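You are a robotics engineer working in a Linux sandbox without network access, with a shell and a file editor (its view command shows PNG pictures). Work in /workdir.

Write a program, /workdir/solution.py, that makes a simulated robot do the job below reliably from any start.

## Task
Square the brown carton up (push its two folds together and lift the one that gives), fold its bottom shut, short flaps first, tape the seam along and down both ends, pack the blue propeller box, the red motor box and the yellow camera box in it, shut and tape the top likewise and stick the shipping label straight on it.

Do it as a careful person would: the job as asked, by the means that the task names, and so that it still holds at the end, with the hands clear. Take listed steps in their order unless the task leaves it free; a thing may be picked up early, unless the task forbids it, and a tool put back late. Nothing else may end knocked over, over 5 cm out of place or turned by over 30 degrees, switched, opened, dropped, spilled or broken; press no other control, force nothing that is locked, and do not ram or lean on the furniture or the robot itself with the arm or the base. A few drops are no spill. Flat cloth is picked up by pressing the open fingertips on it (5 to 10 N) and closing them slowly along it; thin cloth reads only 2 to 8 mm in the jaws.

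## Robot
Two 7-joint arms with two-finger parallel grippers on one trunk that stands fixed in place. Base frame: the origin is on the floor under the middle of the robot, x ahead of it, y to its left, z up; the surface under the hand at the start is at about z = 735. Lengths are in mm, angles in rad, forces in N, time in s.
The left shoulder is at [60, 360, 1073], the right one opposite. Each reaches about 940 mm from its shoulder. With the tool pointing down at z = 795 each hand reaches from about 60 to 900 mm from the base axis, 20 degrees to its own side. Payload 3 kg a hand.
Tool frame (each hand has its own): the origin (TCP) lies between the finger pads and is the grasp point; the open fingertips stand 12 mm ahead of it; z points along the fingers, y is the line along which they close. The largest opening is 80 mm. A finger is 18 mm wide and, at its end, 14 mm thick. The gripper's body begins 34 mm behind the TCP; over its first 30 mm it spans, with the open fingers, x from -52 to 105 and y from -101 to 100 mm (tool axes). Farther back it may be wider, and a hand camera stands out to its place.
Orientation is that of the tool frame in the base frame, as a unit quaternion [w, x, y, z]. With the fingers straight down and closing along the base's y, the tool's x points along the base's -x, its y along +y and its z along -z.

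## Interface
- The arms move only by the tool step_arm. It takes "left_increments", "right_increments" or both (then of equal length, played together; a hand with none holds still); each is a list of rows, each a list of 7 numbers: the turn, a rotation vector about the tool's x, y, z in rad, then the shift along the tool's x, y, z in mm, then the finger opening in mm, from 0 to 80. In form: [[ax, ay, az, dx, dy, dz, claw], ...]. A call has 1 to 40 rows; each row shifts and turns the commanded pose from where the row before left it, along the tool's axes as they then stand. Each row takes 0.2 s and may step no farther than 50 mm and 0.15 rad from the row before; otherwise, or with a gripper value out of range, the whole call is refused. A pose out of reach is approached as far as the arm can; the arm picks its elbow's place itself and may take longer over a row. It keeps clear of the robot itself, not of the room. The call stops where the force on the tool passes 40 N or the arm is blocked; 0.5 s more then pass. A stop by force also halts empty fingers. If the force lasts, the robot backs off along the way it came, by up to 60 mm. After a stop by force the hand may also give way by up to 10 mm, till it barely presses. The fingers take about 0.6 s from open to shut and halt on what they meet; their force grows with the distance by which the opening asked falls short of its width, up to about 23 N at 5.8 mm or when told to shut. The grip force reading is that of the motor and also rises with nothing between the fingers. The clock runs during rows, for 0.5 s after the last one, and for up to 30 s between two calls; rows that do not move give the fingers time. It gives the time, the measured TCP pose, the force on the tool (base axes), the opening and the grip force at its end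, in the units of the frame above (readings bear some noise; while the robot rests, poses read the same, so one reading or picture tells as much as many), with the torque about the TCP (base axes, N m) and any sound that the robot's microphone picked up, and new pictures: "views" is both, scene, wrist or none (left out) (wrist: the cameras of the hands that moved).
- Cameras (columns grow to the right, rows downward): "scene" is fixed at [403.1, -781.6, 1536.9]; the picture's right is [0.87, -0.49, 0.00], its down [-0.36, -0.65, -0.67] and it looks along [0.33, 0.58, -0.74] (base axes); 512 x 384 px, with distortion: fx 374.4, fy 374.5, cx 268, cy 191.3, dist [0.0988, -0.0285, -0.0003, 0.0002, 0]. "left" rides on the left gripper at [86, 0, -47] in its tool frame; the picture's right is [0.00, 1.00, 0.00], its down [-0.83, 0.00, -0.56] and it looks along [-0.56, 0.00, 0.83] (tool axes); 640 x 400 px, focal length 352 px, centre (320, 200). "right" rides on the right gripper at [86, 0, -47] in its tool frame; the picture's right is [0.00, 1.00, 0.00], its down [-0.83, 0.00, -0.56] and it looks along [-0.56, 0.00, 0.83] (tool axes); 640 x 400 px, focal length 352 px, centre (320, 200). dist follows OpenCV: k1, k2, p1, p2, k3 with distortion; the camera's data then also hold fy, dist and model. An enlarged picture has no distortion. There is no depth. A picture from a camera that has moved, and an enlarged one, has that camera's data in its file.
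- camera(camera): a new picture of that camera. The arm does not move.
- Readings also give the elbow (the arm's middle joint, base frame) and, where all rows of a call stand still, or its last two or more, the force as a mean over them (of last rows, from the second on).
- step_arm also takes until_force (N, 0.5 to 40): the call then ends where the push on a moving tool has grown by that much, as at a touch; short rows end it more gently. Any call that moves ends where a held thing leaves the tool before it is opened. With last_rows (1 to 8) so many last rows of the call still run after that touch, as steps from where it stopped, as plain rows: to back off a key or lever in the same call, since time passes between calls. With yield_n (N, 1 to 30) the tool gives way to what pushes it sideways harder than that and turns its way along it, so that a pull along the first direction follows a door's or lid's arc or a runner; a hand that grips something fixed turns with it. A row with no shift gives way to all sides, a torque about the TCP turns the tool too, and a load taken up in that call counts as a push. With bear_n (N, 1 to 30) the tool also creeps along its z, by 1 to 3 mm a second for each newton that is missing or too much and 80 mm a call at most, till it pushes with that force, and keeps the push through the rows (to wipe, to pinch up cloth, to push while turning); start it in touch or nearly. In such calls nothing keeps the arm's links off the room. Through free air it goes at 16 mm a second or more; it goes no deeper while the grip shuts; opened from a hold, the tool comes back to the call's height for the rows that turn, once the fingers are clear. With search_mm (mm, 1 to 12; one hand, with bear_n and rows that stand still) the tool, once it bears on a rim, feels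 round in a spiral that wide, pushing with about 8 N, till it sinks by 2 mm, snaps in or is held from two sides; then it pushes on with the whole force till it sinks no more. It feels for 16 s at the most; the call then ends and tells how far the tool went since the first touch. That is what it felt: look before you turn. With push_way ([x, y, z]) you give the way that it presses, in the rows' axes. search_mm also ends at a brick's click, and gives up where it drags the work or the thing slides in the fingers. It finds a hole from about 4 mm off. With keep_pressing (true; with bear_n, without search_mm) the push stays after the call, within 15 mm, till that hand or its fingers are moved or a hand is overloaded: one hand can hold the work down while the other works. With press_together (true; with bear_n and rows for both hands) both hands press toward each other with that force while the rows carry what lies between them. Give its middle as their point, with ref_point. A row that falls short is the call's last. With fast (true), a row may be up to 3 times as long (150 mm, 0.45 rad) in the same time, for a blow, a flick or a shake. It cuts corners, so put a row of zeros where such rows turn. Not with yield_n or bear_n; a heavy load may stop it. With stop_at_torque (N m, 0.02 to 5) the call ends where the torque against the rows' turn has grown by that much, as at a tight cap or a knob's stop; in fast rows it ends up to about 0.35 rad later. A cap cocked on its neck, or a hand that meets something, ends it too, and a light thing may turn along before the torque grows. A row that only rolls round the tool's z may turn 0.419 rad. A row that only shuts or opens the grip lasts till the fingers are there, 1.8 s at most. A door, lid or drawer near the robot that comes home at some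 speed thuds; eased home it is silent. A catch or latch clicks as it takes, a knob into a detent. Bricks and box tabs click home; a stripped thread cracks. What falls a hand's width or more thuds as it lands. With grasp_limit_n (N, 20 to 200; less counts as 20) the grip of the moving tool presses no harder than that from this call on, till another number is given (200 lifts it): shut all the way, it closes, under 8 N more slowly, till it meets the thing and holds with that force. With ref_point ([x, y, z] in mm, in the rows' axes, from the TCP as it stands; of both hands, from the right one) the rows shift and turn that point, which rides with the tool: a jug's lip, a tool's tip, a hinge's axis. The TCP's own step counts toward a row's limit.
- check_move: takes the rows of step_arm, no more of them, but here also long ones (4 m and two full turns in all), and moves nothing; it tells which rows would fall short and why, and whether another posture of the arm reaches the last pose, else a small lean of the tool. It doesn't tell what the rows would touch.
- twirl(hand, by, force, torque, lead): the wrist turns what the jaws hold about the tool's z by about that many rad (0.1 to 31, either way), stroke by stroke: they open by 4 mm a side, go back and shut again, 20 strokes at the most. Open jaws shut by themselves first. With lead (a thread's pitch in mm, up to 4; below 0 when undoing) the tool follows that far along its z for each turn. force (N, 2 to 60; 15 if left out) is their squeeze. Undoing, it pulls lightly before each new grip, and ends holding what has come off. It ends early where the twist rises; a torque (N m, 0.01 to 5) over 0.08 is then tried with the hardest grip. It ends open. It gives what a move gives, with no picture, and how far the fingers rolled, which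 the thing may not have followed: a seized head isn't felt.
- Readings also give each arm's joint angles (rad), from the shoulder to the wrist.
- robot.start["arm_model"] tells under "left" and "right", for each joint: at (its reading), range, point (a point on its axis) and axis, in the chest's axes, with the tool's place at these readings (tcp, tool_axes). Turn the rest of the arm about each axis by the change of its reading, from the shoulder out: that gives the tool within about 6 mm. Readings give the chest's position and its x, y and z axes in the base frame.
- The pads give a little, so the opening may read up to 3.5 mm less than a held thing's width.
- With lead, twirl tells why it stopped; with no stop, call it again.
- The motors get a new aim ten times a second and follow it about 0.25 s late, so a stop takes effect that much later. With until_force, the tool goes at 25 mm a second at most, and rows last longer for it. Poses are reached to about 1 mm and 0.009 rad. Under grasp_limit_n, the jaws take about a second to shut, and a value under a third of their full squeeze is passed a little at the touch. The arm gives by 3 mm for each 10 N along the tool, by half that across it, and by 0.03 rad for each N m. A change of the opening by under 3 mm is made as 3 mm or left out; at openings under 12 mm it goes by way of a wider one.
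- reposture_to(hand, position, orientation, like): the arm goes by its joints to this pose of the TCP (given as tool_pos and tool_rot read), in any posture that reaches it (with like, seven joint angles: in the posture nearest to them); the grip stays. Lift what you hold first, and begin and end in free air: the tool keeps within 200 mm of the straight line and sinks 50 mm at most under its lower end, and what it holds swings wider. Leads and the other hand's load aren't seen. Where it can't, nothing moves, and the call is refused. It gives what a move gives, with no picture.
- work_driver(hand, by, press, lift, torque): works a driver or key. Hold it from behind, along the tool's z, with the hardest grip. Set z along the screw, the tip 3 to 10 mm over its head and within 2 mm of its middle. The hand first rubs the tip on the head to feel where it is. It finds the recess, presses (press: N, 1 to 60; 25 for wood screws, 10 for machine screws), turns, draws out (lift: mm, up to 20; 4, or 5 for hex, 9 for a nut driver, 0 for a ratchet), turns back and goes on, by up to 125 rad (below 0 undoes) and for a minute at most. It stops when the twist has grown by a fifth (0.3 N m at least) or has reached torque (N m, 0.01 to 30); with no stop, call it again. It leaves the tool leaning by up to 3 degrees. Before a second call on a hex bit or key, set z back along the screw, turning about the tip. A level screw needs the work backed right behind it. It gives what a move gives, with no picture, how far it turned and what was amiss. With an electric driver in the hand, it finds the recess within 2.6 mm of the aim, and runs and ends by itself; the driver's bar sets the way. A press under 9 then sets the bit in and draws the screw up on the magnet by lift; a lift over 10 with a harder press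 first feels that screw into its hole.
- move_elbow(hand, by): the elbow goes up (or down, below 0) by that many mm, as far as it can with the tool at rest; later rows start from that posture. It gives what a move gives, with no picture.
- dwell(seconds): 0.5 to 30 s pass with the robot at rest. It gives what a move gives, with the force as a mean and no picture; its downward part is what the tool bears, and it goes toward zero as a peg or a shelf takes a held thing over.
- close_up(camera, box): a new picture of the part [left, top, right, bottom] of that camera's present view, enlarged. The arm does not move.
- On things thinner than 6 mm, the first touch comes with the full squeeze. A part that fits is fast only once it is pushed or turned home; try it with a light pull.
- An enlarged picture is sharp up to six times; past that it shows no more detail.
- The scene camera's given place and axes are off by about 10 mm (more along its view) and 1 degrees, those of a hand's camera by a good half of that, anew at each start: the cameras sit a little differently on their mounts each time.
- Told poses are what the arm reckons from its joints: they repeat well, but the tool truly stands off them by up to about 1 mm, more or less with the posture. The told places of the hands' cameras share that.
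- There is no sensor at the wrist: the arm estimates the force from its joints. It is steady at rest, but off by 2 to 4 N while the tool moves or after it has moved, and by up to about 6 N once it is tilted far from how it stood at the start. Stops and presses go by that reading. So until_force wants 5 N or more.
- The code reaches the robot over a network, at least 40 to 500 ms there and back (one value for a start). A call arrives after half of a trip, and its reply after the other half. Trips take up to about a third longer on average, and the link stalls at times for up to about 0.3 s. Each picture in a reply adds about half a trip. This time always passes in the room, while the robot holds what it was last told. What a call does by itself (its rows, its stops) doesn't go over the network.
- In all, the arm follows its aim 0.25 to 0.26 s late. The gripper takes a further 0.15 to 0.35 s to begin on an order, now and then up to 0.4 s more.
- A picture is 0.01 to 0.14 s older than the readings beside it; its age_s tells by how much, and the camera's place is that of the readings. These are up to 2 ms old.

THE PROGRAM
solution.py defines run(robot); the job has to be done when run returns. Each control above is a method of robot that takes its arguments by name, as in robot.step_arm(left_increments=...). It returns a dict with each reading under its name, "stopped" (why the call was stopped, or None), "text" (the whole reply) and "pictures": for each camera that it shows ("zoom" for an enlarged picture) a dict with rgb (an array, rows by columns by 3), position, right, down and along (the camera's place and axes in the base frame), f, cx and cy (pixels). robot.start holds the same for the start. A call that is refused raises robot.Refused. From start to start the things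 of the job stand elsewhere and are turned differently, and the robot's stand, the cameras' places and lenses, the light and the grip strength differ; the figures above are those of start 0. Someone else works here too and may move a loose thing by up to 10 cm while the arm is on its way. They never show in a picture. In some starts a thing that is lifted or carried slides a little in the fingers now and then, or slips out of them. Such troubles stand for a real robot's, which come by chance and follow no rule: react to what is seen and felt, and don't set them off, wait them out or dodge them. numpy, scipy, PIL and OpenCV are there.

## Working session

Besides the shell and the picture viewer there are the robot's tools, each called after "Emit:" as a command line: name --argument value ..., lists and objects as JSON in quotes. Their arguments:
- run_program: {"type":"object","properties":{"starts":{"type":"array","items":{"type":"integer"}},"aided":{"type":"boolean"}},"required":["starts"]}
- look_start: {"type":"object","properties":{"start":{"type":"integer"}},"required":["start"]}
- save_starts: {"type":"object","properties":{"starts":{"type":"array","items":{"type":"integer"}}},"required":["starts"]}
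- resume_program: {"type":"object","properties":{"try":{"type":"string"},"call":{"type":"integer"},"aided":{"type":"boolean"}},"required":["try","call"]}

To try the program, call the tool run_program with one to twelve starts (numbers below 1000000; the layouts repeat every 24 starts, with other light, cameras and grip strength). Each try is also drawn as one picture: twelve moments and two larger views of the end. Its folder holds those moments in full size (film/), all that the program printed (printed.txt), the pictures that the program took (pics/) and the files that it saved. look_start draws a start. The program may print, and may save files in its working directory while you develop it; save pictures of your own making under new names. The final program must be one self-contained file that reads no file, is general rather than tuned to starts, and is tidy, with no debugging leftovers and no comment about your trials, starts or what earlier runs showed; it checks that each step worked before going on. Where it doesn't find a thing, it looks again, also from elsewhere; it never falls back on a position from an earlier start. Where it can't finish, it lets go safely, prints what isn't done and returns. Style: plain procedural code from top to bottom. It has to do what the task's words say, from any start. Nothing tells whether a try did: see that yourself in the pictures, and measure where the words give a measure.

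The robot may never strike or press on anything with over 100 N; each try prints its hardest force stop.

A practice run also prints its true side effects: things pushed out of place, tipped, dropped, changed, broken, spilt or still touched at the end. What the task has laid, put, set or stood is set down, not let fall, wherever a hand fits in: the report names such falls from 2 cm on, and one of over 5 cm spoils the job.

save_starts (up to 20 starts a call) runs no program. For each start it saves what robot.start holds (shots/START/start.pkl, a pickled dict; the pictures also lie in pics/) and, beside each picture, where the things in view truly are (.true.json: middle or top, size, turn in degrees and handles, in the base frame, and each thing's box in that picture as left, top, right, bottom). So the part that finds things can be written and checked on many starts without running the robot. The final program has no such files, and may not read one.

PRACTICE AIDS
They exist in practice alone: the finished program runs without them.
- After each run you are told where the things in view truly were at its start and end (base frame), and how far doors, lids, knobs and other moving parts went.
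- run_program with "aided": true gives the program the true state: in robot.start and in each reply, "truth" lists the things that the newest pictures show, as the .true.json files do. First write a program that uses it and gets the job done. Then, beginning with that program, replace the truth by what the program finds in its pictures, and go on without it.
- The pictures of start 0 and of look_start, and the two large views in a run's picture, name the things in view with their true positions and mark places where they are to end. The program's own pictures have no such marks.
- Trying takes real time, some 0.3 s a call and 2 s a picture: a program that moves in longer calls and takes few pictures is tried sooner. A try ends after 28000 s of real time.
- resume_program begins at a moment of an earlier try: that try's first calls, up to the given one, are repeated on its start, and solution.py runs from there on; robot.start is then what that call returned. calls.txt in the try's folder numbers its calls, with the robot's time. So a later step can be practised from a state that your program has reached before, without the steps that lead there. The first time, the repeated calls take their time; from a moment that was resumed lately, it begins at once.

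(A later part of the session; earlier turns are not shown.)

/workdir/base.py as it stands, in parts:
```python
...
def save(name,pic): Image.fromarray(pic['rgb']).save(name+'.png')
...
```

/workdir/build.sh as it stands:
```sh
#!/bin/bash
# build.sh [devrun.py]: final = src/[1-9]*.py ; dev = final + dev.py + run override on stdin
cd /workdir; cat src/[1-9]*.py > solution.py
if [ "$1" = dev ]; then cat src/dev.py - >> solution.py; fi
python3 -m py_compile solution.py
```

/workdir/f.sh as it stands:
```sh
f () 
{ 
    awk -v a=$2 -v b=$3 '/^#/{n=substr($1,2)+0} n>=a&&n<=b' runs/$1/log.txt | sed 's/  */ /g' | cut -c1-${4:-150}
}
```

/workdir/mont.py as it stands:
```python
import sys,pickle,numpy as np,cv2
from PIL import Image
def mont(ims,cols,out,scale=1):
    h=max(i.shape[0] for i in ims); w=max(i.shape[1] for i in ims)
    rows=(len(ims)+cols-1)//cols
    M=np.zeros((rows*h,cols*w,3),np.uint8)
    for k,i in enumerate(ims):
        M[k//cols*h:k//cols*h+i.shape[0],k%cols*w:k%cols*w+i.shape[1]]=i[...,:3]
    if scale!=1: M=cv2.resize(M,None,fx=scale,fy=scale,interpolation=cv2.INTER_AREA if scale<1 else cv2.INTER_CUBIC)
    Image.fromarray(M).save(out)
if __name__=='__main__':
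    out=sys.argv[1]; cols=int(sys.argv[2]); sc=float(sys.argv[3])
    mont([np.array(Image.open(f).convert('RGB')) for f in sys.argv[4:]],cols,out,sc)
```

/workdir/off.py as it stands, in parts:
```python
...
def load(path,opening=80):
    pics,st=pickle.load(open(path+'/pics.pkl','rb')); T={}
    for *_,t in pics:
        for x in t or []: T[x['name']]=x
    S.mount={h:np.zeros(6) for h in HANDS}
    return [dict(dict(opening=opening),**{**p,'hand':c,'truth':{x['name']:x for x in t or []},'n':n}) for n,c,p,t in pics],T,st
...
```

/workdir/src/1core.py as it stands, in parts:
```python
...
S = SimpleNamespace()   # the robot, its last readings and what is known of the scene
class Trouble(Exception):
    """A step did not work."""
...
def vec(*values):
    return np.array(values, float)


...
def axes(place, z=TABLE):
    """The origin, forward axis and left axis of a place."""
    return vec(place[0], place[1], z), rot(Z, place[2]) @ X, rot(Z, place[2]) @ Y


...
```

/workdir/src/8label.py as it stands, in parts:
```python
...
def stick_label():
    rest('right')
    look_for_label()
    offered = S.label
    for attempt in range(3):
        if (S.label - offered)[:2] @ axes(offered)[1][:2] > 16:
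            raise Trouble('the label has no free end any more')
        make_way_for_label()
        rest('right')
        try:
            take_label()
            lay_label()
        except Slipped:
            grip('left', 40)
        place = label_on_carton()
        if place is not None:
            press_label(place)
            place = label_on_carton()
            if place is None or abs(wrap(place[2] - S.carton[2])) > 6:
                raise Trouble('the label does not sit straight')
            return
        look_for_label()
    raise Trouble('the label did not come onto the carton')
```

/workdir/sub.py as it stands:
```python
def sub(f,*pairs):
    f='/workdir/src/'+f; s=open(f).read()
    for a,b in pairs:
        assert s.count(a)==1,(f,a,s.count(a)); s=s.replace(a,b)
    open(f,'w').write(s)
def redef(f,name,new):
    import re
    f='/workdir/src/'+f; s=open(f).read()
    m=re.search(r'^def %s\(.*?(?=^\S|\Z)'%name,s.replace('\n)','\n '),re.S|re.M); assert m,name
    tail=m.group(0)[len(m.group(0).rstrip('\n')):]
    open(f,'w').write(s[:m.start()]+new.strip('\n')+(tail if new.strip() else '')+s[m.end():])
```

Emit:
resume_program --try "110_start62" --call 334 --aided true

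```text
start 62: the program ran to its end; ended at 934 s after 59 calls; force stops 0; side effects: none; picture: runs/117_start62/film.png
truly, at the start (base frame, mm): brown carton middle [670.0, -109.0, 737.0], turned -82.0 degrees; blue propeller box middle [717.0, 350.0, 750.0], turned -14.0 degrees; brown carton inside top [626.0, -115.0, 823.0], turned -82.0 degrees; red motor box middle [773.0, 227.0, 752.0], turned -104.0 degrees; yellow camera box middle [685.0, 93.0, 752.0], turned 79.0 degrees; shipping label middle [869.0, 242.0, 810.0], turned -99.0 degrees; brown carton back wall middle [692.0, -278.0, 747.0], turned to 178.0 degrees (shut 90.0, open 0.0); brown carton left wall middle [665.0, -75.0, 744.0], turned to 2.0 degrees (shut 90.0, open 0.0); brown carton front bottom flap middle [577.0, -122.0, 737.0], turned to 0.0 degrees (shut 90.0, open 0.0); brown carton back bottom flap middle [599.0, -290.0, 747.0], turned to 0.0 degrees (shut 90.0, open 0.0); brown carton left bottom flap middle [576.0, -86.0, 744.0], turned to 0.0 degrees (shut 90.0, open 0.0); brown carton front top flap middle [763.0, -97.0, 737.0], turned to 0.0 degrees (shut 90.0, open 0.0); brown carton back top flap middle [785.0, -266.0, 747.0], turned to 0.0 degrees (shut 90.0, open 0.0); brown carton left top flap middle [755.0, -63.0, 744.0], turned to 0.0 degrees (shut 90.0, open 0.0); label feeder middle [895.0, 239.0, 772.0], turned -99.0 degrees
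truly, at the end (base frame, mm): brown carton middle [691.0, -164.0, 787.0], turned -178.0 degrees; shipping label middle [686.0, -34.0, 840.0], turned -88.0 degrees; brown carton front top flap middle [690.0, -121.0, 838.0], turned to 90.2 degrees (shut 90.0, open 0.0); brown carton left top flap middle [764.0, -76.0, 833.0], turned to 91.9 degrees (shut 90.0, open 0.0); brown carton right top flap middle [606.0, -79.0, 832.0], turned to 92.8 degrees (shut 90.0, open 0.0); brown carton back top flap middle [680.0, -34.0, 838.0], turned to 90.3 degrees (shut 90.0, open 0.0); brown carton left wall middle [807.0, -73.0, 787.0], turned to 87.7 degrees (shut 90.0, open 0.0); brown carton right wall middle [563.0, -82.0, 787.0], turned to 87.7 degrees (shut 90.0, open 0.0); brown carton back wall middle [679.0, 9.0, 787.0], turned to 92.3 degrees (shut 90.0, open 0.0); brown carton back bottom flap middle [680.0, -34.0, 737.0], turned to 90.0 degrees (shut 90.0, open 0.0); red tape gun middle [817.0, -504.0, 764.0], turned 8.0 degrees
truly, parts that move: brown carton back wall turns from 90 (shut) to 0 (open) degrees: 178 at the start, 86.8 to 178 on the way, 92.3 at the end; brown carton left wall turns from 90 (shut) to 0 (open) degrees: 2 at the start, 2 to 93.2 on the way, 87.7 at the end; brown carton front bottom flap turns from 90 (shut) to 0 (open) degrees: 0 at the start, 0 to 90.3 on the way, 90 at the end; brown carton back bottom flap turns from 90 (shut) to 0 (open) degrees: 0 at the start, -2.8 to 90.3 on the way, 90 at the end; brown carton left bottom flap turns from 90 (shut) to 0 (open) degrees: 0 at the start, 0 to 165.4 on the way, 89.7 at the end; brown carton front top flap turns from 90 (shut) to 0 (open) degrees: 0 at the start, -95.9 to 90.4 on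 the way, 90.2 at the end; brown carton back top flap turns from 90 (shut) to 0 (open) degrees: 0 at the start, -96.9 to 90.4 on the way, 90.3 at the end; brown carton left top flap turns from 90 (shut) to 0 (open) degrees: 0 at the start, 0 to 163 on the way, 91.9 at the end
```

```bash
cd /workdir && grep -A60 "L  " runs/117_start62/log.txt | cut -c1-170 | sed 's/  */ /g' | head -48; python3 mont.py v/m.png 2 1 runs/117_start62/s06.png runs/117_start62/s07.png runs/117_start62/s08.png runs/117_start62/s09.png
```

```text
 L feeder (-38,125,117) carton (175,445,87) yaw -77.0 tilt 49 hand (-1,-9,52) [76.0, 114.0, 0.0] [879.0, 975.0] 
#350 l(817,354,1020) e(-1,0,0) F(0,-3,-1) g0 
 L feeder (-39,124,173) carton (174,444,143) yaw -77.0 tilt 50 hand (-2,-10,51) [76.0, 114.0, 0.0] [934.0, 1031.0] 
#353 l(674,-34,1020) e(-143,-388,0) F(1,1,0) g0 
#354 r(784,-115,887) e(0,1,1) F(2,-3,-3) g80 
 L feeder (-118,-298,169) carton (20,43,139) yaw -88.0 tilt 51 hand (-2,-9,52) [76.0, 114.0, 0.0] [936.0, 1022.0] 
#357 l(675,-34,935) e(0,0,0) F(1,-1,2) g0 
 L feeder (-118,-298,85) carton (20,43,55) yaw -88.0 tilt 51 hand (-2,-9,52) [76.0, 114.0, 0.0] [852.0, 937.0] 
#360 l(648,-35,872) e(0,0,0) F(1,-2,0) g0 
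 L feeder (-133,-301,47) carton (5,43,17) yaw -88.0 tilt 3 hand (-2,29,38) [76.0, 114.0, 0.0] [839.0, 874.0] 
#363 r(781,-45,878) e(-1,1,2) F(1,-2,-2) g80 
 L feeder (-133,-301,47) carton (5,43,17) yaw -88.0 tilt 2 hand (-2,29,38) [76.0, 114.0, 0.0] [839.0, 874.0] 
#366 r(781,-44,860) e(-1,1,6) F(1,-3,5) g80 
 L feeder (-133,-301,47) carton (5,43,17) yaw -88.0 tilt 6 hand (-2,29,39) [76.0, 114.0, 0.0] [839.0, 875.0] 
#369 l(648,-35,872) e(0,0,0) F(0,-1,0) g24 
 L feeder (-137,-300,43) carton (1,45,13) yaw -88.0 tilt 3 hand (0,23,40) [76.0, 114.0, 0.0] [839.0, 867.0] 
#372 l(605,-36,872) e(0,0,0) F(1,0,1) g24 
 L feeder (-141,-302,31) carton (-3,44,1) yaw -88.0 tilt 3 hand (-2,49,72) [76.0, 114.0, 0.0] [839.0, 842.0] 
#375 l(649,-35,970) e(0,0,0) F(-1,0,1) g43 r(783,-115,927) e(-1,0,1) F(3,-3,-3) g80 
 L feeder (-141,-302,30) carton (-3,44,0) yaw -88.0 tilt 0 hand (-1,37,130) [76.0, 114.0, 0.0] [839.0, 840.0] 
#378 l(420,299,1091) e(0,-1,1) F(0,1,1) g80 r(696,-263,1082) e(-1,0,0) F(2,-1,0) g80 
 look q0.87 n1 (685,-78,2) err (0,-1,0)
#381 r(700,-34,865) e(-2,1,1) F(2,-1,-1) g43 
#382 r(702,-35,863) e(0,0,-1) F(3,-1,-1) g43 
#383 r(702,-35,854) e(1,0,0) F(2,-1,0) g43 
#384 r(703,-35,852) e(1,0,5) F(-3,-4,10) g43 
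#385 r(702,-36,863) e(1,-1,-1) F(2,-1,-2) g43 
#386 r(670,-37,854) e(0,0,0) F(1,-1,0) g43 
#387 r(671,-37,852) e(1,-1,5) F(-3,-4,11) g43 
#388 r(670,-37,864) e(1,0,0) F(1,0,-1) g43 
#389 l(420,299,1091) e(0,-1,1) F(0,1,0) g80 r(691,-263,1081) e(0,-1,-1) F(2,-2,-1) g80 
#390 r(692,-262,1082) e(1,0,0) F(1,-2,-1) g80 
 look q0.87 n1 (685,-78,2) err (0,0,0)
 L feeder (-141,-301,30) carton (3,44,0) yaw -88.0 tilt 0 hand (-266,-335,249) [76.0, 114.0, 0.0] [839.0, 840.0] 
```

View /workdir/v/m.png

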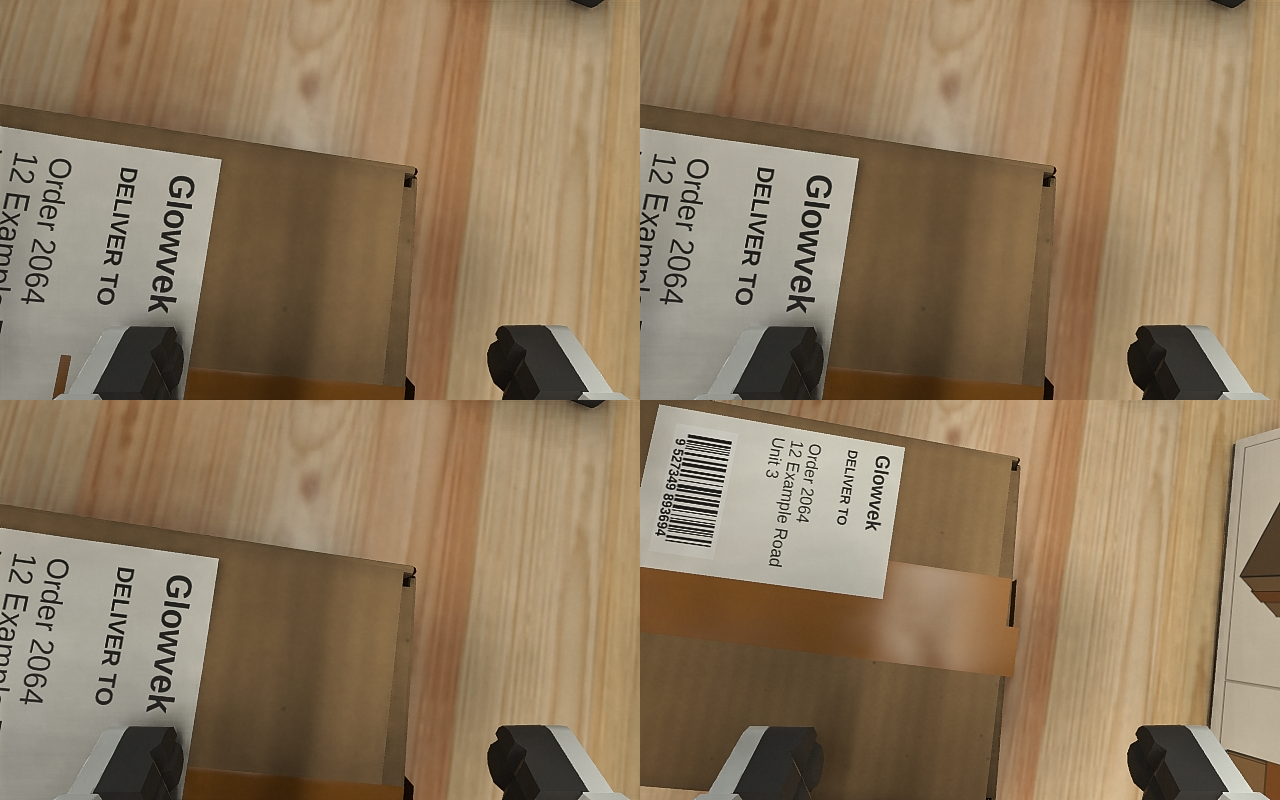

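```bash
cd /workdir && python3 - <<'E'
from sub import *
sub('8label.py',("""        if (S.label - offered)[:2] @ axes(offered)[1][:2] > 16:
            raise Trouble('the label has no free end any more')
""","""        forward = vec(*axes(offered)[1][:2], 0)
        slid = (S.label - offered) @ forward
        if slid > 24:
            raise Trouble('the label has no free end any more')
        S.label = S.label - forward * max(slid - 15, 0)     # the lower finger has to pass the feeder's lip
"""))
E
cat src/6seal.py
```

```text
# ---------------------------------------------------------------- shutting and taping

SIDES = {'left': 1, 'right': -1}


def on_long_flap(hand, top, angle, arm, pitch, face=1):
    """Shut fingertips on the outer (or, with face -1, inner) face of the long flap on the hand's side."""
    middle, _, left = axes(S.carton, top - 2)
    out = left * SIDES[hand]
    normal = face * (out * cos(angle) + Z * sin(angle))
    point = middle + out * 86.5 + arm * (Z * cos(angle) - out * sin(angle)) + 2 * normal
    azimuth = min(S.carton[2], 12) - 90 if hand == 'left' else S.carton[2] + 90
    return touching(point, normal, pointing(azimuth, pitch))


def reach_across(goals, height, posture='across'):
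    """Bring both hands from their own sides to their goals, with the left arm in a posture that suits."""
    middle, _, left = axes(S.carton, height)
    reposture((np.minimum(middle + left * 210, (660, 400, height)), *goals['left'][1:]), POSTURES[posture])
    travel(over=height - 60, **goals)


def sweep(paths):
    """Push both long flaps along these paths; after a jam, start over a little farther along the carton."""
    for aside in (0, 8, -8):
        by = axes(S.carton)[1] * aside
        with suppress(Blocked):
            return move(**{hand: [shifted(stop, by) for stop in path] for hand, path in paths.items()}, step=10)
    raise Trouble('a long flap jammed')


def short_flaps_are_down(top, spread):
    """Look into the carton: folded short flaps are much lighter than the gap between them."""
    look_at_carton(top - 20, standing_edges(top, spread))
    picture = photograph('right')
    points = placed(S.carton[None], grid(vec(-54, 54, -26, 26), np.arange(40, 70, 3.), top - 4).reshape(-1, 3))[0]
    light = sample(shades(picture).mean(2), project(picture, points)).reshape(4, -1).mean(1)
    return min(light[:2] - light[2:]) > .27


def fold_long_flaps(top, spread):
    """Crease both long flaps from the sides, right down, so that they spring back no more than half way."""
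    def arcs(*angles):
        return {hand: [on_long_flap(hand, top, angle, 58, 32) for angle in angles] for hand in HANDS}

    if not short_flaps_are_down(top, spread):
        raise Trouble('the short flaps did not stay down')
    reach_across({hand: back_off(path[0], 45) for hand, path in arcs(-spread - 12).items()}, top + 190)
    move(**arcs(-spread - 12), step=15)
    sweep(arcs(*np.linspace(-spread, 85, 9)))
    move(**{hand: [shifted(path[0], -Z * 13)] for hand, path in arcs(85).items()}, step=4)
    move(**{hand: path + [back_off(path[-1], 70)] for hand, path in arcs(65, 40).items()}, step=15)


def hold_shut(top):
    """Press both long flaps shut near one end with the left hand's open fingers, and see where the seam lies."""
    def pressing(z, opening):
        middle, ahead, _ = axes(S.carton, top + z + 12)
        return middle - ahead * 85, rot(Z, S.carton[2]) @ DOWN, opening

    travel(over=top + 110, right=viewpoint(vec(*S.carton[:2], top - 20), 400, S.carton[2] + 90, 15))
    reposture(shifted(pressing(140, 80), axes(S.carton)[2] * 110), POSTURES['down'])
    for attempt in range(3):
        look_at_carton(top - 20, standing_edges(top, -42), shut_edges(top), here=True)
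        go('left', pressing(130, 80), pressing(80, 80))
        go('left', pressing(30, 80), pressing(22, 40), step=6)
        if not go('left', pressing(-9, 40), step=6, until_force=35) and pose('left')[0][2] < top + 16:
            return look_at_carton(top - 20, shut_edges(top), here=True)
        go('left', pressing(130, 40), step=20)
    raise Trouble('the long flaps would not go shut')


def on_gun(middle, u, w, opening=0):
    """The right hand's grip on the tape gun whose nose points along u and whose roll stands out along w.

    The hand leans back so far that the handle's end bears on it and the heavy nose cannot droop.
    """
    return middle - u * 40 - w * 17, rot(w, -18.5) @ frame(-np.cross(u, w), -u), opening


def rolling(point, ahead, tilt, lean=0):
    """The grip that puts the gun's roller at a point, nose down, its handle tilted back from 'ahead' and leant left."""
    up = rot(ahead, -lean) @ Z
    u, w = ahead * sin(tilt) - up * cos(tilt), ahead * cos(tilt) + up * sin(tilt)
    return on_gun(point - u * 141.5 + w * 50.5, u, w)


def at_gun_rest(place, opening=0):
    return on_gun(*axes(place, 764), opening)


def look_for_gun():
    """Look where the gun was last, and then over the right of the table."""
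    views = around(vec(*S.gun[:2], 780) - X * 40, 330, lean=12)
    views += [viewpoint(vec(S.edge + 200, y, TABLE), 480, spin) for y, spin in ((-550, 0), (-350, 60), (-750, -45))]
    S.gun = seek('right', 'the tape gun', find_gun, views)


def room_at_gun(p, R, opening):
    """How well the right hand clears the carton in a pose, stays within its reach and within the range of its wrist."""
    twist = wrap(lean_and_spin(R)[1] - bearing(p - SHOULDER['right']) - 45)
    clearance = gap(p + hand_points(opening) @ R.T, [(S.carton, 125, 92, S.top + 10)])
    return min(clearance - 4, 715 - stretch('right', p, R), 140 - abs(twist))


def draw_gun_home():
    """Press the fingertips on the hub or the handle of a gun that cannot be taken as it lies, and slide it home."""
    def pressing(share, spot, opening, spin, lean):
        place = S.gun + vec(*S.gun_home[:2] - S.gun[:2], np.clip(wrap(S.gun_home[2] - S.gun[2]), -70, 70)) * share
        point = placed(place[None], spot[None])[0, 0]
        outward = np.cross(Z, unit((point - SHOULDER['right']) * (1, 1, 0)))
        return *touching(point, Z, rot(outward, -lean) @ rot(Z, spin + place[2]) @ DOWN)[:2], opening

    shares = np.linspace(0, 1, 7)
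    holds = [(vec(35, 10, 792), 40, spin) for spin in range(0, 360, 15)]
    holds += [(vec(-80, -17.5, 780.5), 30, spin) for spin in (-90, 90)]
    ways = [[pressing(share, *hold, lean) for share in shares] for hold in holds for lean in (0, 15)]
    way = max(ways, key=lambda way: min(room_at_gun(*way[0]), 0) * 9 + min(20, *(room_at_gun(*stop) for stop in way)))
    if room_at_gun(*way[0]) < -3:
        raise Trouble('the tape gun is out of reach')
    travel(over=S.top + 60, right=shifted(way[0], Z * 30))
    go('right', way[0], step=6)
    go('right', *way[:1] * 4, *way, step=8, bear_n=14)
    S.aim['right'] = pose('right')
    go('right', shifted(S.aim['right'], Z * 40))


def take_gun():
    """Pick the gun up by its handle; False if the hand does not get at it where it lies."""
    for attempt in range(4):
        if room_at_gun(*at_gun_rest(S.gun, 80)) < 0:
            return False
        travel(over=900, right=shifted(at_gun_rest(S.gun, 80), Z * 75))
        if confirm_gun(photograph('right')):
            go('right', shifted(at_gun_rest(S.gun, 60), Z * 40))
            if not go('right', at_gun_rest(S.gun, 60), step=12, until_force=12) and 18 < grip('right', 0) < 26:
                go('right', shifted(at_gun_rest(S.gun), Z * 45), step=15)
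                return True
            grip('right', 60)
            go('right', shifted(S.aim['right'], Z * 100))
        look_for_gun()
    raise Trouble('the tape gun could not be picked up')


def put_gun_back():
    S.gun = S.gun_home
    place = at_gun_rest(S.gun)
    go('right', *swing('right', S.aim['right'], shifted(place, Z * 45)),
       *[shifted(place, Z * z) for z in (20, 13, 7, 3, 1)])
    grip('right', 60)
    go('right', shifted(S.aim['right'], Z * 130))


def steadying(place, top):
    """The left hand's open fingertips on the shut carton, beside the seam and clear of the gun at the near end."""
    middle, ahead, left = axes(place, top)
    return *touching(middle + ahead * 30 + left * 34, Z, rot(Z, place[2] - 90) @ rot(Y, -14) @ DOWN)[:2], 80


def tape_seam(top):
    """Roll tape up the far end, along the seam and down the near end, and cut it."""
    middle, ahead, left = axes(S.carton, top)

    def roller(x, z, tilt, y=0, lean=0):
        nose = ahead * sin(tilt) - Z * cos(tilt)
        return rolling(middle + ahead * x + left * y + Z * z + nose * deeper, ahead, tilt, lean)

    end, deeper = 123.3, 0
    far, near = (-53, -60) if top == BOTTOM else (-48, -49)     # how far down the ends the roller goes
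    go('right', roller(end, 815 - top, 42, -300, 22), roller(end + 30, far, 22, -155, 4), roller(end + 30, far, 8),
       *[roller(end + out, far, 8) for out in (22, 16, 12, 8, 4, 0, -3, -5, -5)])
    go('right', roller(end - 9, -25, 8), roller(end - 10, -5, 8), step=4)
    go('right', roller(end - 10, 8, 8), roller(end - 10, 19, 8),
       roller(end - 24, 19, 8), roller(end - 24, 7, 8), step=4)
    for _ in range(2):      # the arm gives by 6.5 mm when the roller presses as it should
        deeper += 6.5 - (pose('right')[0] - S.aim['right'][0])[2]
        go('right', roller(end - 24, 7, 8), step=4)
    go('right', roller(end - 55, 7, 8), step=6)
    holder = steadying(S.carton, top)
    go('left', shifted(S.aim['left'], Z * 18), shifted(S.aim['left'], Z * 35 - ahead * 20 + left * 40),
       shifted(S.aim['left'], Z * 50 + left * 230), step=25)
    go('right', roller(40, 6, 12), roller(-13, 6, 25), roller(-63, 6, 40),
       roller(20 - end, 5, 50), roller(10 - end, 5, 55), step=8)
    travel(over=top + 70, left=shifted(holder, Z * 15))
    go('left', shifted(holder, -Z * 10), step=5)
    go('right', roller(-end - 10, 5, 60), roller(-end - 14, 0, 70), roller(-end - 14, -8, 85), step=5, turn=4)
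    go('right', roller(-end + 1, -8, 85), roller(-end + 1, -8, 85), step=4)
    go('right', roller(-end + 1, near, 85), step=5)
    go('right', roller(-end - 4, near, 60), roller(-end - 4, near, 38), step=10, turn=4)
    away = [(-end - 30, near, 44), (-end - 36, near + 10, 40, -160), (20, 815 - top, 42, -300, 22)]
    move(right=[roller(*stop) for stop in away] + [shifted(at_gun_rest(S.gun_home), Z * 45)],
         left=[shifted(holder, -Z * 10), shifted(holder, Z * 30 + left * 60), shifted(holder, Z * 90 + left * 200)])


def taping_place():
    """Where the carton will stand: on the table, clear of its neighbours and within reach of both hands."""
    needs = [grid(np.linspace(-125, 125, 11), vec(-95, 100), TABLE), grid(vec(125, 160), vec(-35, 0, 35), TABLE),
             grid(np.linspace(-102, 102, 7), vec(130, 170, 210), TABLE), grid(vec(-45, 45), vec(250, 300, 350), TABLE)]
    points = np.vstack([need.reshape(-1, 3) for need in needs])     # the carton, the gun's nose and the left hand

    def margins(place):
        middle, ahead, _ = axes(place, BOTTOM)
        p, R, _ = rolling(middle - ahead * 137, ahead, 80)
        return vec(place[0] - S.edge - 100, S.edge + 200 - place[0], place[1] - S.gun[1] - 290,
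                   gap(placed(place[None], points)[0], [feeder()]) - 10,
                   np.linalg.norm(p - 207 * R[:, 2] - SHOULDER['right']) - 265,
                   800 - reach('right', *rolling(middle + ahead * 160, ahead, 8)[:2]),
                   770 - reach('left', *steadying(place, BOTTOM)[:2]))

    places = np.stack(np.meshgrid(np.arange(580, 700, 6.), np.arange(-210, -80, 10.), np.arange(0, 29, 4.)), -1)
    return min(places.reshape(-1, 3),
               key=lambda place: np.exp(-margins(place) / 8).sum() + abs(place[2]) / 100 + abs(place[1] + 130) / 300)


def shows_tape(picture, origin, along, across, stretch):
    """Whether the middle of a face differs in colour from its sides all along a stretch."""
    points = origin + np.arange(*stretch, 6)[:, None, None] * along + vec(-40, -11, 11, 40)[:, None] * across
    colours = sample(cv2.GaussianBlur(shades(picture), (0, 0), 1.2), project(picture, points))
    contrast = np.linalg.norm(colours[:, 1:3].mean(1) - colours[:, ::3].mean(1), axis=1)
    return np.sum(contrast < .07) < 2


def is_taped(top):
    """Look at the seam and at both ends."""
    travel(over=top + 130, left=REST['left'], right=viewpoint(vec(*S.carton[:2], top - 20), 400, S.carton[2] + 90, 15))
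    look_at_carton(top - 20, standing_edges(top, -42), shut_edges(top), here=True)
    middle, ahead, left = axes(S.carton, top)
    taped = shows_tape(photograph('right'), middle, ahead, left, (-114, 115))
    for end, spin, lean in ((1, 180, 18), (-1, 0, 0)):
        R = rot(Z, S.carton[2] + spin) @ rot(Y, lean) @ DOWN
        travel(over=top + 110, right=(middle + ahead * end * 225 + Z * 130 - R @ vec(86, 0, -47), R, 80))
        taped &= shows_tape(photograph('right'), middle + ahead * end * 123, -Z, left, (9, 52))
    return taped


def free_right_hand():
    """After a mishap, put the gun back if it is still held; if it has slipped, it lies somewhere below the hand."""
    if S.claw['right'] == 0 and grip('right', 0) > 15:
        go('right', shifted(S.aim['right'], Z * 60))
        travel(over=S.top + 190, right=shifted(at_gun_rest(S.gun_home), Z * 45))
        put_gun_back()
    else:
        S.gun = vec(*(pose('right')[0] - pose('right')[1] @ X * 40)[:2], S.gun[2])
        grip('right', 80)


def tape(top):
    """Hold the long flaps shut and tape them, until the tape is seen to lie as it should."""
    S.top = top
    for attempt in range(5):
        hold_shut(top)
        look_for_gun()
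        if S.gun_home is None:      # a gun at the limit of the arm's reach goes back a little nearer
            nearer = np.clip(stretch('right', *at_gun_rest(S.gun)[:2]) - 703, 0, 35)
            S.gun_home = S.gun + unit((SHOULDER['right'] - S.gun) * (1, 1, 0)) * nearer
        try:
            if take_gun():
                tape_seam(top)
                put_gun_back()
            else:
                draw_gun_home()
                continue
        except (Slipped, Blocked):
            free_right_hand()
        taped = is_taped(top)
        tidy_gun()
        if taped:
            return
    raise Trouble('the tape did not take')


def tidy_gun():
    """See that the gun lies where it was found."""
    for attempt in range(7):
        look_for_gun()
        if np.linalg.norm(S.gun[:2] - S.gun_home[:2]) < 20 and abs(wrap(S.gun[2] - S.gun_home[2])) < 12:
            return
        try:
            if take_gun():
                put_gun_back()
            else:
                draw_gun_home()
        except (Slipped, Blocked):
            free_right_hand()
    raise Trouble('the tape gun could not be put back')
```

```bash
cd /workdir && . f.sh; f 110_start63 118 175 200; grep -n "truly" runs/110_start63/*.txt | head -3; ls runs/110_start63 runs/110_start63/pics | head -60
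```

```text
#118 l(572,-176,959) e(1,-1,1) F(0,1,6) g41 
#119 l(573,-177,936) e(1,-2,9) F(-2,2,16) g39 
 look q0.56 n1 (657,-159,8) err (0,0,0)
#121 r(603,-637,999) e(-2,0,0) F(-2,-1,2) g80 
#122 r(606,-636,1000) e(1,0,0) F(-1,-1,0) g80 
#124 r(730,-659,840) e(1,1,1) F(-2,-1,1) g80 
 confirm True
#126 r(730,-659,805) e(0,0,1) F(-2,-2,-1) g60 
#127 r(730,-658,764) e(0,1,0) F(-3,0,0) g60 
#128 r(730,-659,764) e(0,0,0) F(0,-2,0) g22 M-0.17 gf25 
#129 r(730,-659,808) e(0,0,0) F(0,-1,-4) g22 M-0.09 gf25 
#130 r(801,-138,1056) e(19,4,0) F(1,-4,0) g0 stopped in row 21 (right hand): the held thing left the tool; the commanded pose is now the measured one 
#131 r(801,-138,1056) e(0,0,0) F(1,-3,0) g0 
#132 r(801,-138,1056) e(0,0,1) F(0,-3,-1) g80 
#133 l(420,299,1094) e(0,-1,4) F(-1,2,0) g80 r(683,-342,1166) e(-1,-1,0) F(-2,-1,0) g80 
#134 l(421,300,1090) e(1,0,0) F(0,0,0) g80 
 look q0.56 n1 (658,-160,7) err (1,0,-1)
#137 r(815,-140,984) e(0,0,1) F(-1,0,0) g80 
#139 r(521,-178,1007) e(0,0,0) F(-2,-2,0) g80 
#141 r(644,-150,999) e(0,0,0) F(-2,-2,2) g80 
#143 r(668,-78,1000) e(1,0,1) F(-1,-1,0) g80 
#145 r(667,-221,999) e(0,0,0) F(-2,-2,0) g80 
#147 r(579,-149,1074) e(0,0,1) F(-1,-2,0) g80 
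#149 r(614,-41,1074) e(0,0,1) F(0,-1,-1) g80 
#151 r(612,-259,1074) e(-1,-1,1) F(-1,-1,1) g80 
#153 r(609,-551,1105) e(-1,-1,0) F(-2,-1,1) g80 
#155 r(683,-480,1105) e(-2,0,0) F(-1,-2,1) g80 
#156 r(685,-479,1105) e(0,0,0) F(-1,-2,0) g80 
#158 r(654,-645,1105) e(1,-1,-1) F(0,0,-2) g80 
FAIL Trouble('the tape gun was not found') [('tape_bottom', 1731), ('tape', 1417), ('tidy_gun', 1426), ('look_for_gun', 1247), ('seek', 689)]
 q [ 0.39 -0.6 -0.21 2.58 -0.13 1.15 0.27] [ 0.11 0.41 -0.69 1.53 0.26 1.31 0.18]
 snap s01
 T (667,-247,871,8,90)
letting go
#161 l(420,300,1090) e(0,0,0) F(0,1,0) g80 r(654,-645,1105) e(0,0,0) F(0,0,-2) g80 
#162 l(420,300,1160) e(0,0,0) F(-1,2,-1) g80 r(655,-645,1174) e(0,0,-1) F(-2,0,1) g80 
#163 l(419,300,1090) e(-1,0,0) F(-2,1,1) g80 r(520,-519,1090) e(0,1,0) F(0,0,0) g80 
runs/110_start63:
calls.txt
film
film.png
log.txt
mark_clear_the_table.pkl
mark_fold_bottom.pkl
mark_square_carton.pkl
mark_survey.pkl
pics
pics.pkl
printed.txt
s01.png
solution.py

runs/110_start63/pics:
000_left.json
000_left.png
000_right.json
000_right.png
000_scene.json
000_scene.png
002_left.json
002_left.png
003_right.json
003_right.png
006_left.json
006_left.png
007_right.json
007_right.png
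009_left.json
009_left.png
011_right.json
011_right.png
012_scene.json
012_scene.png
016_left.json
016_left.png
027_left.json
027_left.png
029_left.json
029_left.png
042_left.json
042_left.png
045_left.json
045_left.png
058_left.json
058_left.png
059_scene.json
059_scene.png
064_right.json
064_right.png
073_right.json
073_right.png
080_right.json
080_right.png
096_left.json
096_left.png
098_left.json
098_left.png
```

```bash
cd /workdir && python3 - <<'E'
exec(open('/workdir/off.py').read())
import pickle
pics,st=pickle.load(open('runs/110_start63/pics.pkl','rb'))
from PIL import Image
for n,cam,p,t in pics:
    if n>=120:
        g=[x for x in t or [] if x['name']=='red tape gun']
        print(n,cam,[{k:v for k,v in x.items() if k in('centre','yaw','tilt','box')} for x in g])
        Image.fromarray(p['rgb']).save('v/g%d.png'%n)
print(st['edge'],st['gun_home'],st['carton'])
E
python3 mont.py v/m.png 3 0.8 runs/110_start63/s01.png v/g136.png v/g138.png v/g142.png v/g146.png v/g157.png; grep -h "left the tool" runs/1[01]*/log.txt runs/09*/log.txt | cut -c1-120 | sort | uniq | wc -l;  grep "left the tool" runs/1[01]*/log.txt runs/09[08]*/log.txt | cut -c1-130
```

```text
120 right []
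123 right []
125 right [{'centre': [769.0, -638.0, 764.0], 'yaw': 5.0, 'tilt': 0}]
135 right []
136 right []
138 right []
140 right []
142 right []
144 right []
146 right []
148 right []
150 right []
152 right []
154 right []
157 right []
159 right []
559.0 [ 768.25 -639.01    4.69] [ 658.48 -160.25    7.36]
51
runs/100_start29/log.txt:#121 r(787,-108,1056) e(-1,1,1) F(-2,0,-4) g0 stopped in row 4 (right hand): the held thing left the tool
runs/102_start40/log.txt:#133 l(597,100,1027) e(1,0,-1) F(-2,1,0) g80 r(724,-541,811) e(-1,0,2) F(-1,1,0) g0 stopped in row 19 (ri
runs/102_start40/log.txt:#208 l(759,279,985) e(125,380,20) F(0,0,-1) g35 stopped in row 9 (left hand): the held thing left the too
runs/102_start40/log.txt:#263 l(522,-70,813) e(0,0,0) F(0,2,1) g13 r(735,-166,814) e(0,0,1) F(1,-2,0) g14 stopped in row 2 (left h
runs/102_start42/log.txt:#18 l(725,263,866) e(1,-24,59) F(1,1,-2) g0 stopped in row 6 (left hand): the held thing left the tool; t
runs/102_start48/log.txt:#127 r(790,-683,809) e(1,1,0) F(0,0,1) g0 stopped in row 3 (right hand): the held thing left the tool; th
runs/102_start48/log.txt:#157 r(732,-436,932) e(-21,-319,-123) F(-1,-1,2) g0 stopped in row 10 (right hand): the held thing left t
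runs/102_start48/log.txt:#176 r(788,-684,800) e(0,-1,35) F(0,-1,1) g0 stopped in row 10 (right hand): the held thing left the tool
runs/102_start48/log.txt:#385 r(785,-664,818) e(26,-550,-158) F(-1,1,1) g0 stopped in row 1 (right hand): the held thing left the 
runs/102_start50/log.txt:#25 l(654,330,807) e(0,0,0) F(1,1,-3) g35 stopped in row 19 (left hand): the held thing left the tool; th
runs/107_start45/log.txt:#256 l(472,-73,813) e(0,1,0) F(-1,1,1) g14 r(686,-168,813) e(1,-1,0) F(2,-1,0) g14 stopped in row 1 (left
runs/107_start51/log.txt:#199 l(720,264,985) e(68,373,20) F(-1,0,0) g0 stopped in row 6 (left hand): the held thing left the tool;
runs/107_start51/log.txt:#271 l(539,-72,813) e(-1,0,0) F(0,1,2) g13 r(754,-167,812) e(0,-1,-1) F(1,-2,-1) g14 stopped in row 1 (le
runs/107_start51/log.txt:#310 r(843,-632,807) e(0,0,-2) F(0,-1,1) g0 stopped in row 3 (right hand): the held thing left the tool; 
runs/107_start57/log.txt:#246 l(524,-73,814) e(1,-1,1) F(2,-2,2) g15 r(735,-171,813) e(1,-1,0) F(0,-2,4) g16 stopped in row 3 (rig
runs/107_start58/log.txt:#256 l(484,-70,813) e(1,1,0) F(1,1,3) g14 r(697,-168,812) e(0,-2,0) F(0,0,-1) g14 stopped in row 1 (right
runs/107_start59/log.txt:#30 l(738,-37,806) e(-112,-312,-2) F(-2,2,-1) g0 stopped in row 1 (left hand): the held thing left the to
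runs/107_start59/log.txt:#239 l(624,250,797) e(0,-1,0) F(0,2,-3) g34 stopped in row 2 (left hand): the held thing left the tool; t
runs/107_start59/log.txt:#276 l(540,-68,813) e(0,1,0) F(-2,1,-2) g15 r(752,-166,812) e(1,0,-1) F(3,-2,-2) g15 stopped in row 3 (le
runs/110_start55/log.txt:#254 l(523,-70,814) e(0,-1,1) F(0,1,0) g14 r(734,-167,812) e(0,-1,-1) F(-1,-2,-2) g15 stopped in row 3 (l
runs/110_start60/log.txt:#269 l(474,-68,813) e(0,2,0) F(1,3,0) g13 r(688,-165,813) e(1,-1,0) F(2,-3,-1) g13 stopped in row 1 (righ
runs/110_start61/log.txt:#246 l(541,-69,813) e(0,1,0) F(2,-1,0) g12 r(753,-169,813) e(0,0,0) F(0,3,1) g15 stopped in row 2 (right 
runs/110_start63/log.txt:#18 l(641,138,866) e(2,-132,59) F(1,0,0) g0 stopped in row 9 (left hand): the held thing left the tool; t
runs/110_start63/log.txt:#130 r(801,-138,1056) e(19,4,0) F(1,-4,0) g0 stopped in row 21 (right hand): the held thing left the tool
runs/110_start66/log.txt:#254 l(521,-74,813) e(0,1,0) F(-2,1,-2) g14 r(734,-168,812) e(0,0,-1) F(2,0,2) g15 stopped in row 3 (left
runs/110_start68/log.txt:#240 l(489,-71,814) e(0,0,1) F(-1,0,1) g14 r(700,-171,813) e(1,-1,0) F(1,-1,-3) g13 stopped in row 1 (rig
runs/110_start68/log.txt:#283 r(691,-444,878) e(-25,-361,-98) F(0,0,1) g0 stopped in row 5 (right hand): the held thing left the t
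runs/110_start68/log.txt:#323 r(670,-526,808) e(1,0,-1) F(1,0,0) g0 stopped in row 3 (right hand): the held thing left the tool; t
runs/090_start1/log.txt:#127 r(736,-619,813) e(-56,-496,-243) F(2,3,5) g0 stopped in row 1 (right hand): the held thing left the t
runs/090_start1/log.txt:#289 l(535,-72,813) e(-2,0,0) F(-1,-1,1) g13 r(748,-168,812) e(0,-1,-1) F(2,0,2) g13 stopped in row 1 (lef
runs/090_start12/log.txt:#19 l(628,104,801) e(0,-136,-1) F(-1,1,0) g0 stopped in row 1 (left hand): the held thing left the tool; 
runs/090_start12/log.txt:#29 l(626,119,865) e(-2,-121,63) F(1,-1,-1) g16 stopped in row 4 (left hand): the held thing left the too
runs/090_start12/log.txt:#51 l(629,135,826) e(0,0,19) F(1,1,0) g5 stopped in row 8 (left hand): the held thing left the tool; the 
runs/090_start12/log.txt:#152 r(620,-680,808) e(-1,-1,-1) F(2,1,-1) g0 stopped in row 3 (right hand): the held thing left the tool
runs/090_start12/log.txt:#348 r(702,-406,951) e(-4,-284,-25) F(-1,1,-2) g0 stopped in row 9 (right hand): the held thing left the 
runs/090_start12/log.txt:#388 r(693,-438,934) e(-13,-317,-42) F(-1,1,-2) g0 stopped in row 8 (right hand): the held thing left the
runs/090_start15/log.txt:#19 l(644,-21,805) e(2,-291,-2) F(-2,1,0) g0 stopped in row 1 (left hand): the held thing left the tool; 
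runs/090_start15/log.txt:#29 l(644,46,865) e(2,-224,58) F(-1,0,2) g0 stopped in row 5 (left hand): the held thing left the tool; t
runs/090_start15/log.txt:#132 r(731,-583,853) e(-60,-439,-202) F(0,-1,0) g0 stopped in row 4 (right hand): the held thing left the
runs/090_start6/log.txt:#251 l(524,-72,814) e(0,0,1) F(0,0,-2) g16 r(736,-168,812) e(0,-1,-1) F(0,1,0) g14 stopped in row 2 (right
runs/098_start28/log.txt:#168 l(644,306,792) e(0,-1,0) F(0,1,-1) g0 stopped in row 2 (left hand): the held thing left the tool; th
runs/098_start30/log.txt:#257 l(518,-74,813) e(-1,-1,0) F(3,-1,1) g14 r(733,-167,813) e(0,0,0) F(-1,4,-1) g15 stopped in row 2 (ri
runs/098_start31/log.txt:#252 l(521,-71,812) e(-1,2,-1) F(-1,1,1) g14 r(733,-170,812) e(0,0,-1) F(0,0,-1) g15 stopped in row 3 (le
runs/098_start32/log.txt:#218 l(522,-73,814) e(1,1,0) F(-1,-1,1) g12 r(736,-169,811) e(1,-1,-2) F(2,0,-3) g14 stopped in row 2 (le
runs/098_start33/log.txt:#235 l(519,-68,813) e(-1,1,0) F(-1,0,0) g14 r(733,-168,813) e(1,-1,0) F(1,-1,-1) g14 stopped in row 2 (le
runs/098_start38/log.txt:#178 l(726,348,968) e(76,456,3) F(2,0,-1) g0 stopped in row 5 (left hand): the held thing left the tool; 
runs/098_start38/log.txt:#265 l(539,-69,813) e(-1,0,0) F(0,1,0) g14 r(751,-166,812) e(0,1,-1) F(1,-1,0) g15 stopped in row 2 (left
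runs/098_start39/log.txt:#251 l(537,-73,813) e(0,-1,0) F(2,-2,3) g13 r(751,-168,812) e(1,-2,-1) F(0,-1,-1) g14 stopped in row 2 (r
```

View /workdir/v/m.png

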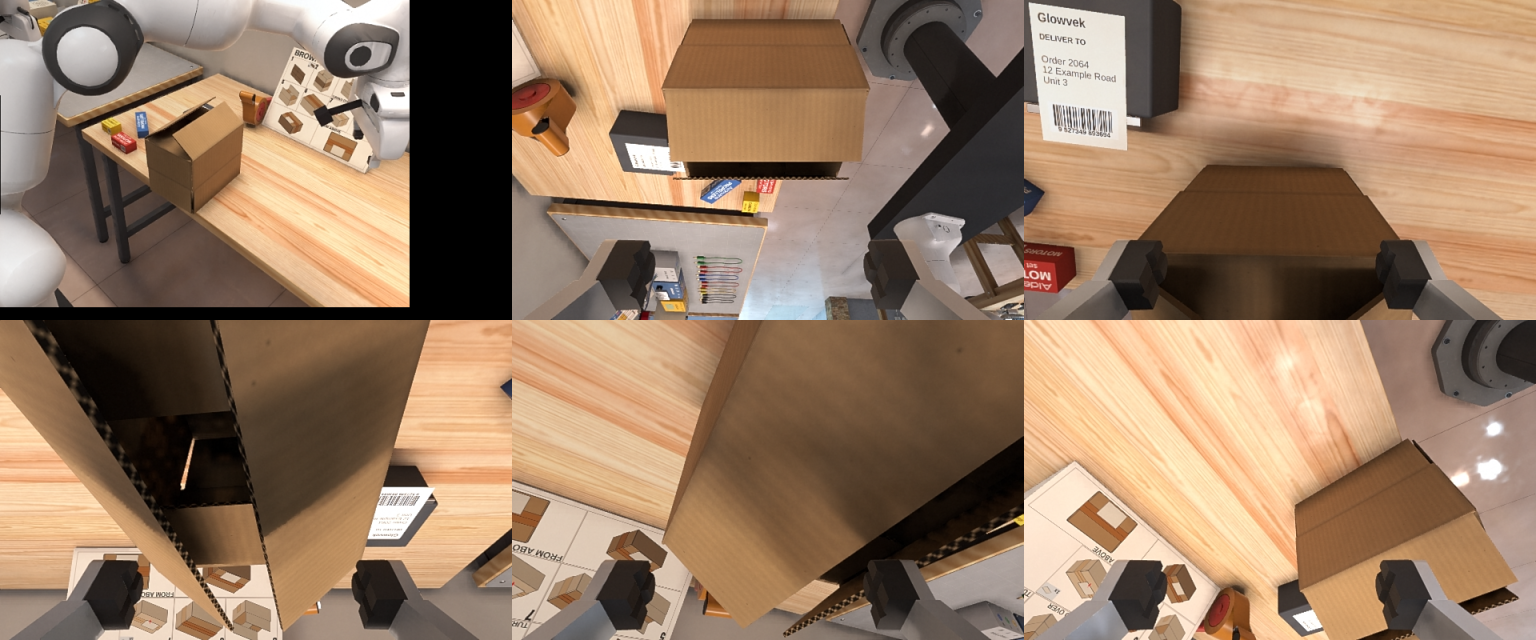

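```bash
cd /workdir && ./build.sh && awk 'length>120{print FILENAME":"FNR": "length}' solution.py; python3 - <<'E'
import ast,re
s=open('solution.py').read(); t=ast.parse(s)
names=[n.name for n in t.body if isinstance(n,(ast.FunctionDef,ast.ClassDef))]+[x.id for n in t.body if isinstance(n,ast.Assign) for tg in n.targets for x in ast.walk(tg) if isinstance(x,ast.Name)]
print([n for n in names if len(re.findall(r'\b'+n+r'\b',s))<2], len(s.splitlines()))
E
grep -n "open(\|pickle\|truth\|print(" solution.py; cp solution.py v/final_118.py
```

```text
[] 1810
1808:            print(f'Stopped, because {trouble}. Not done: ' + ', '.join(list(STEPS)[k:]) + '.')
1810:    print('The carton is packed, taped and labelled.')
```

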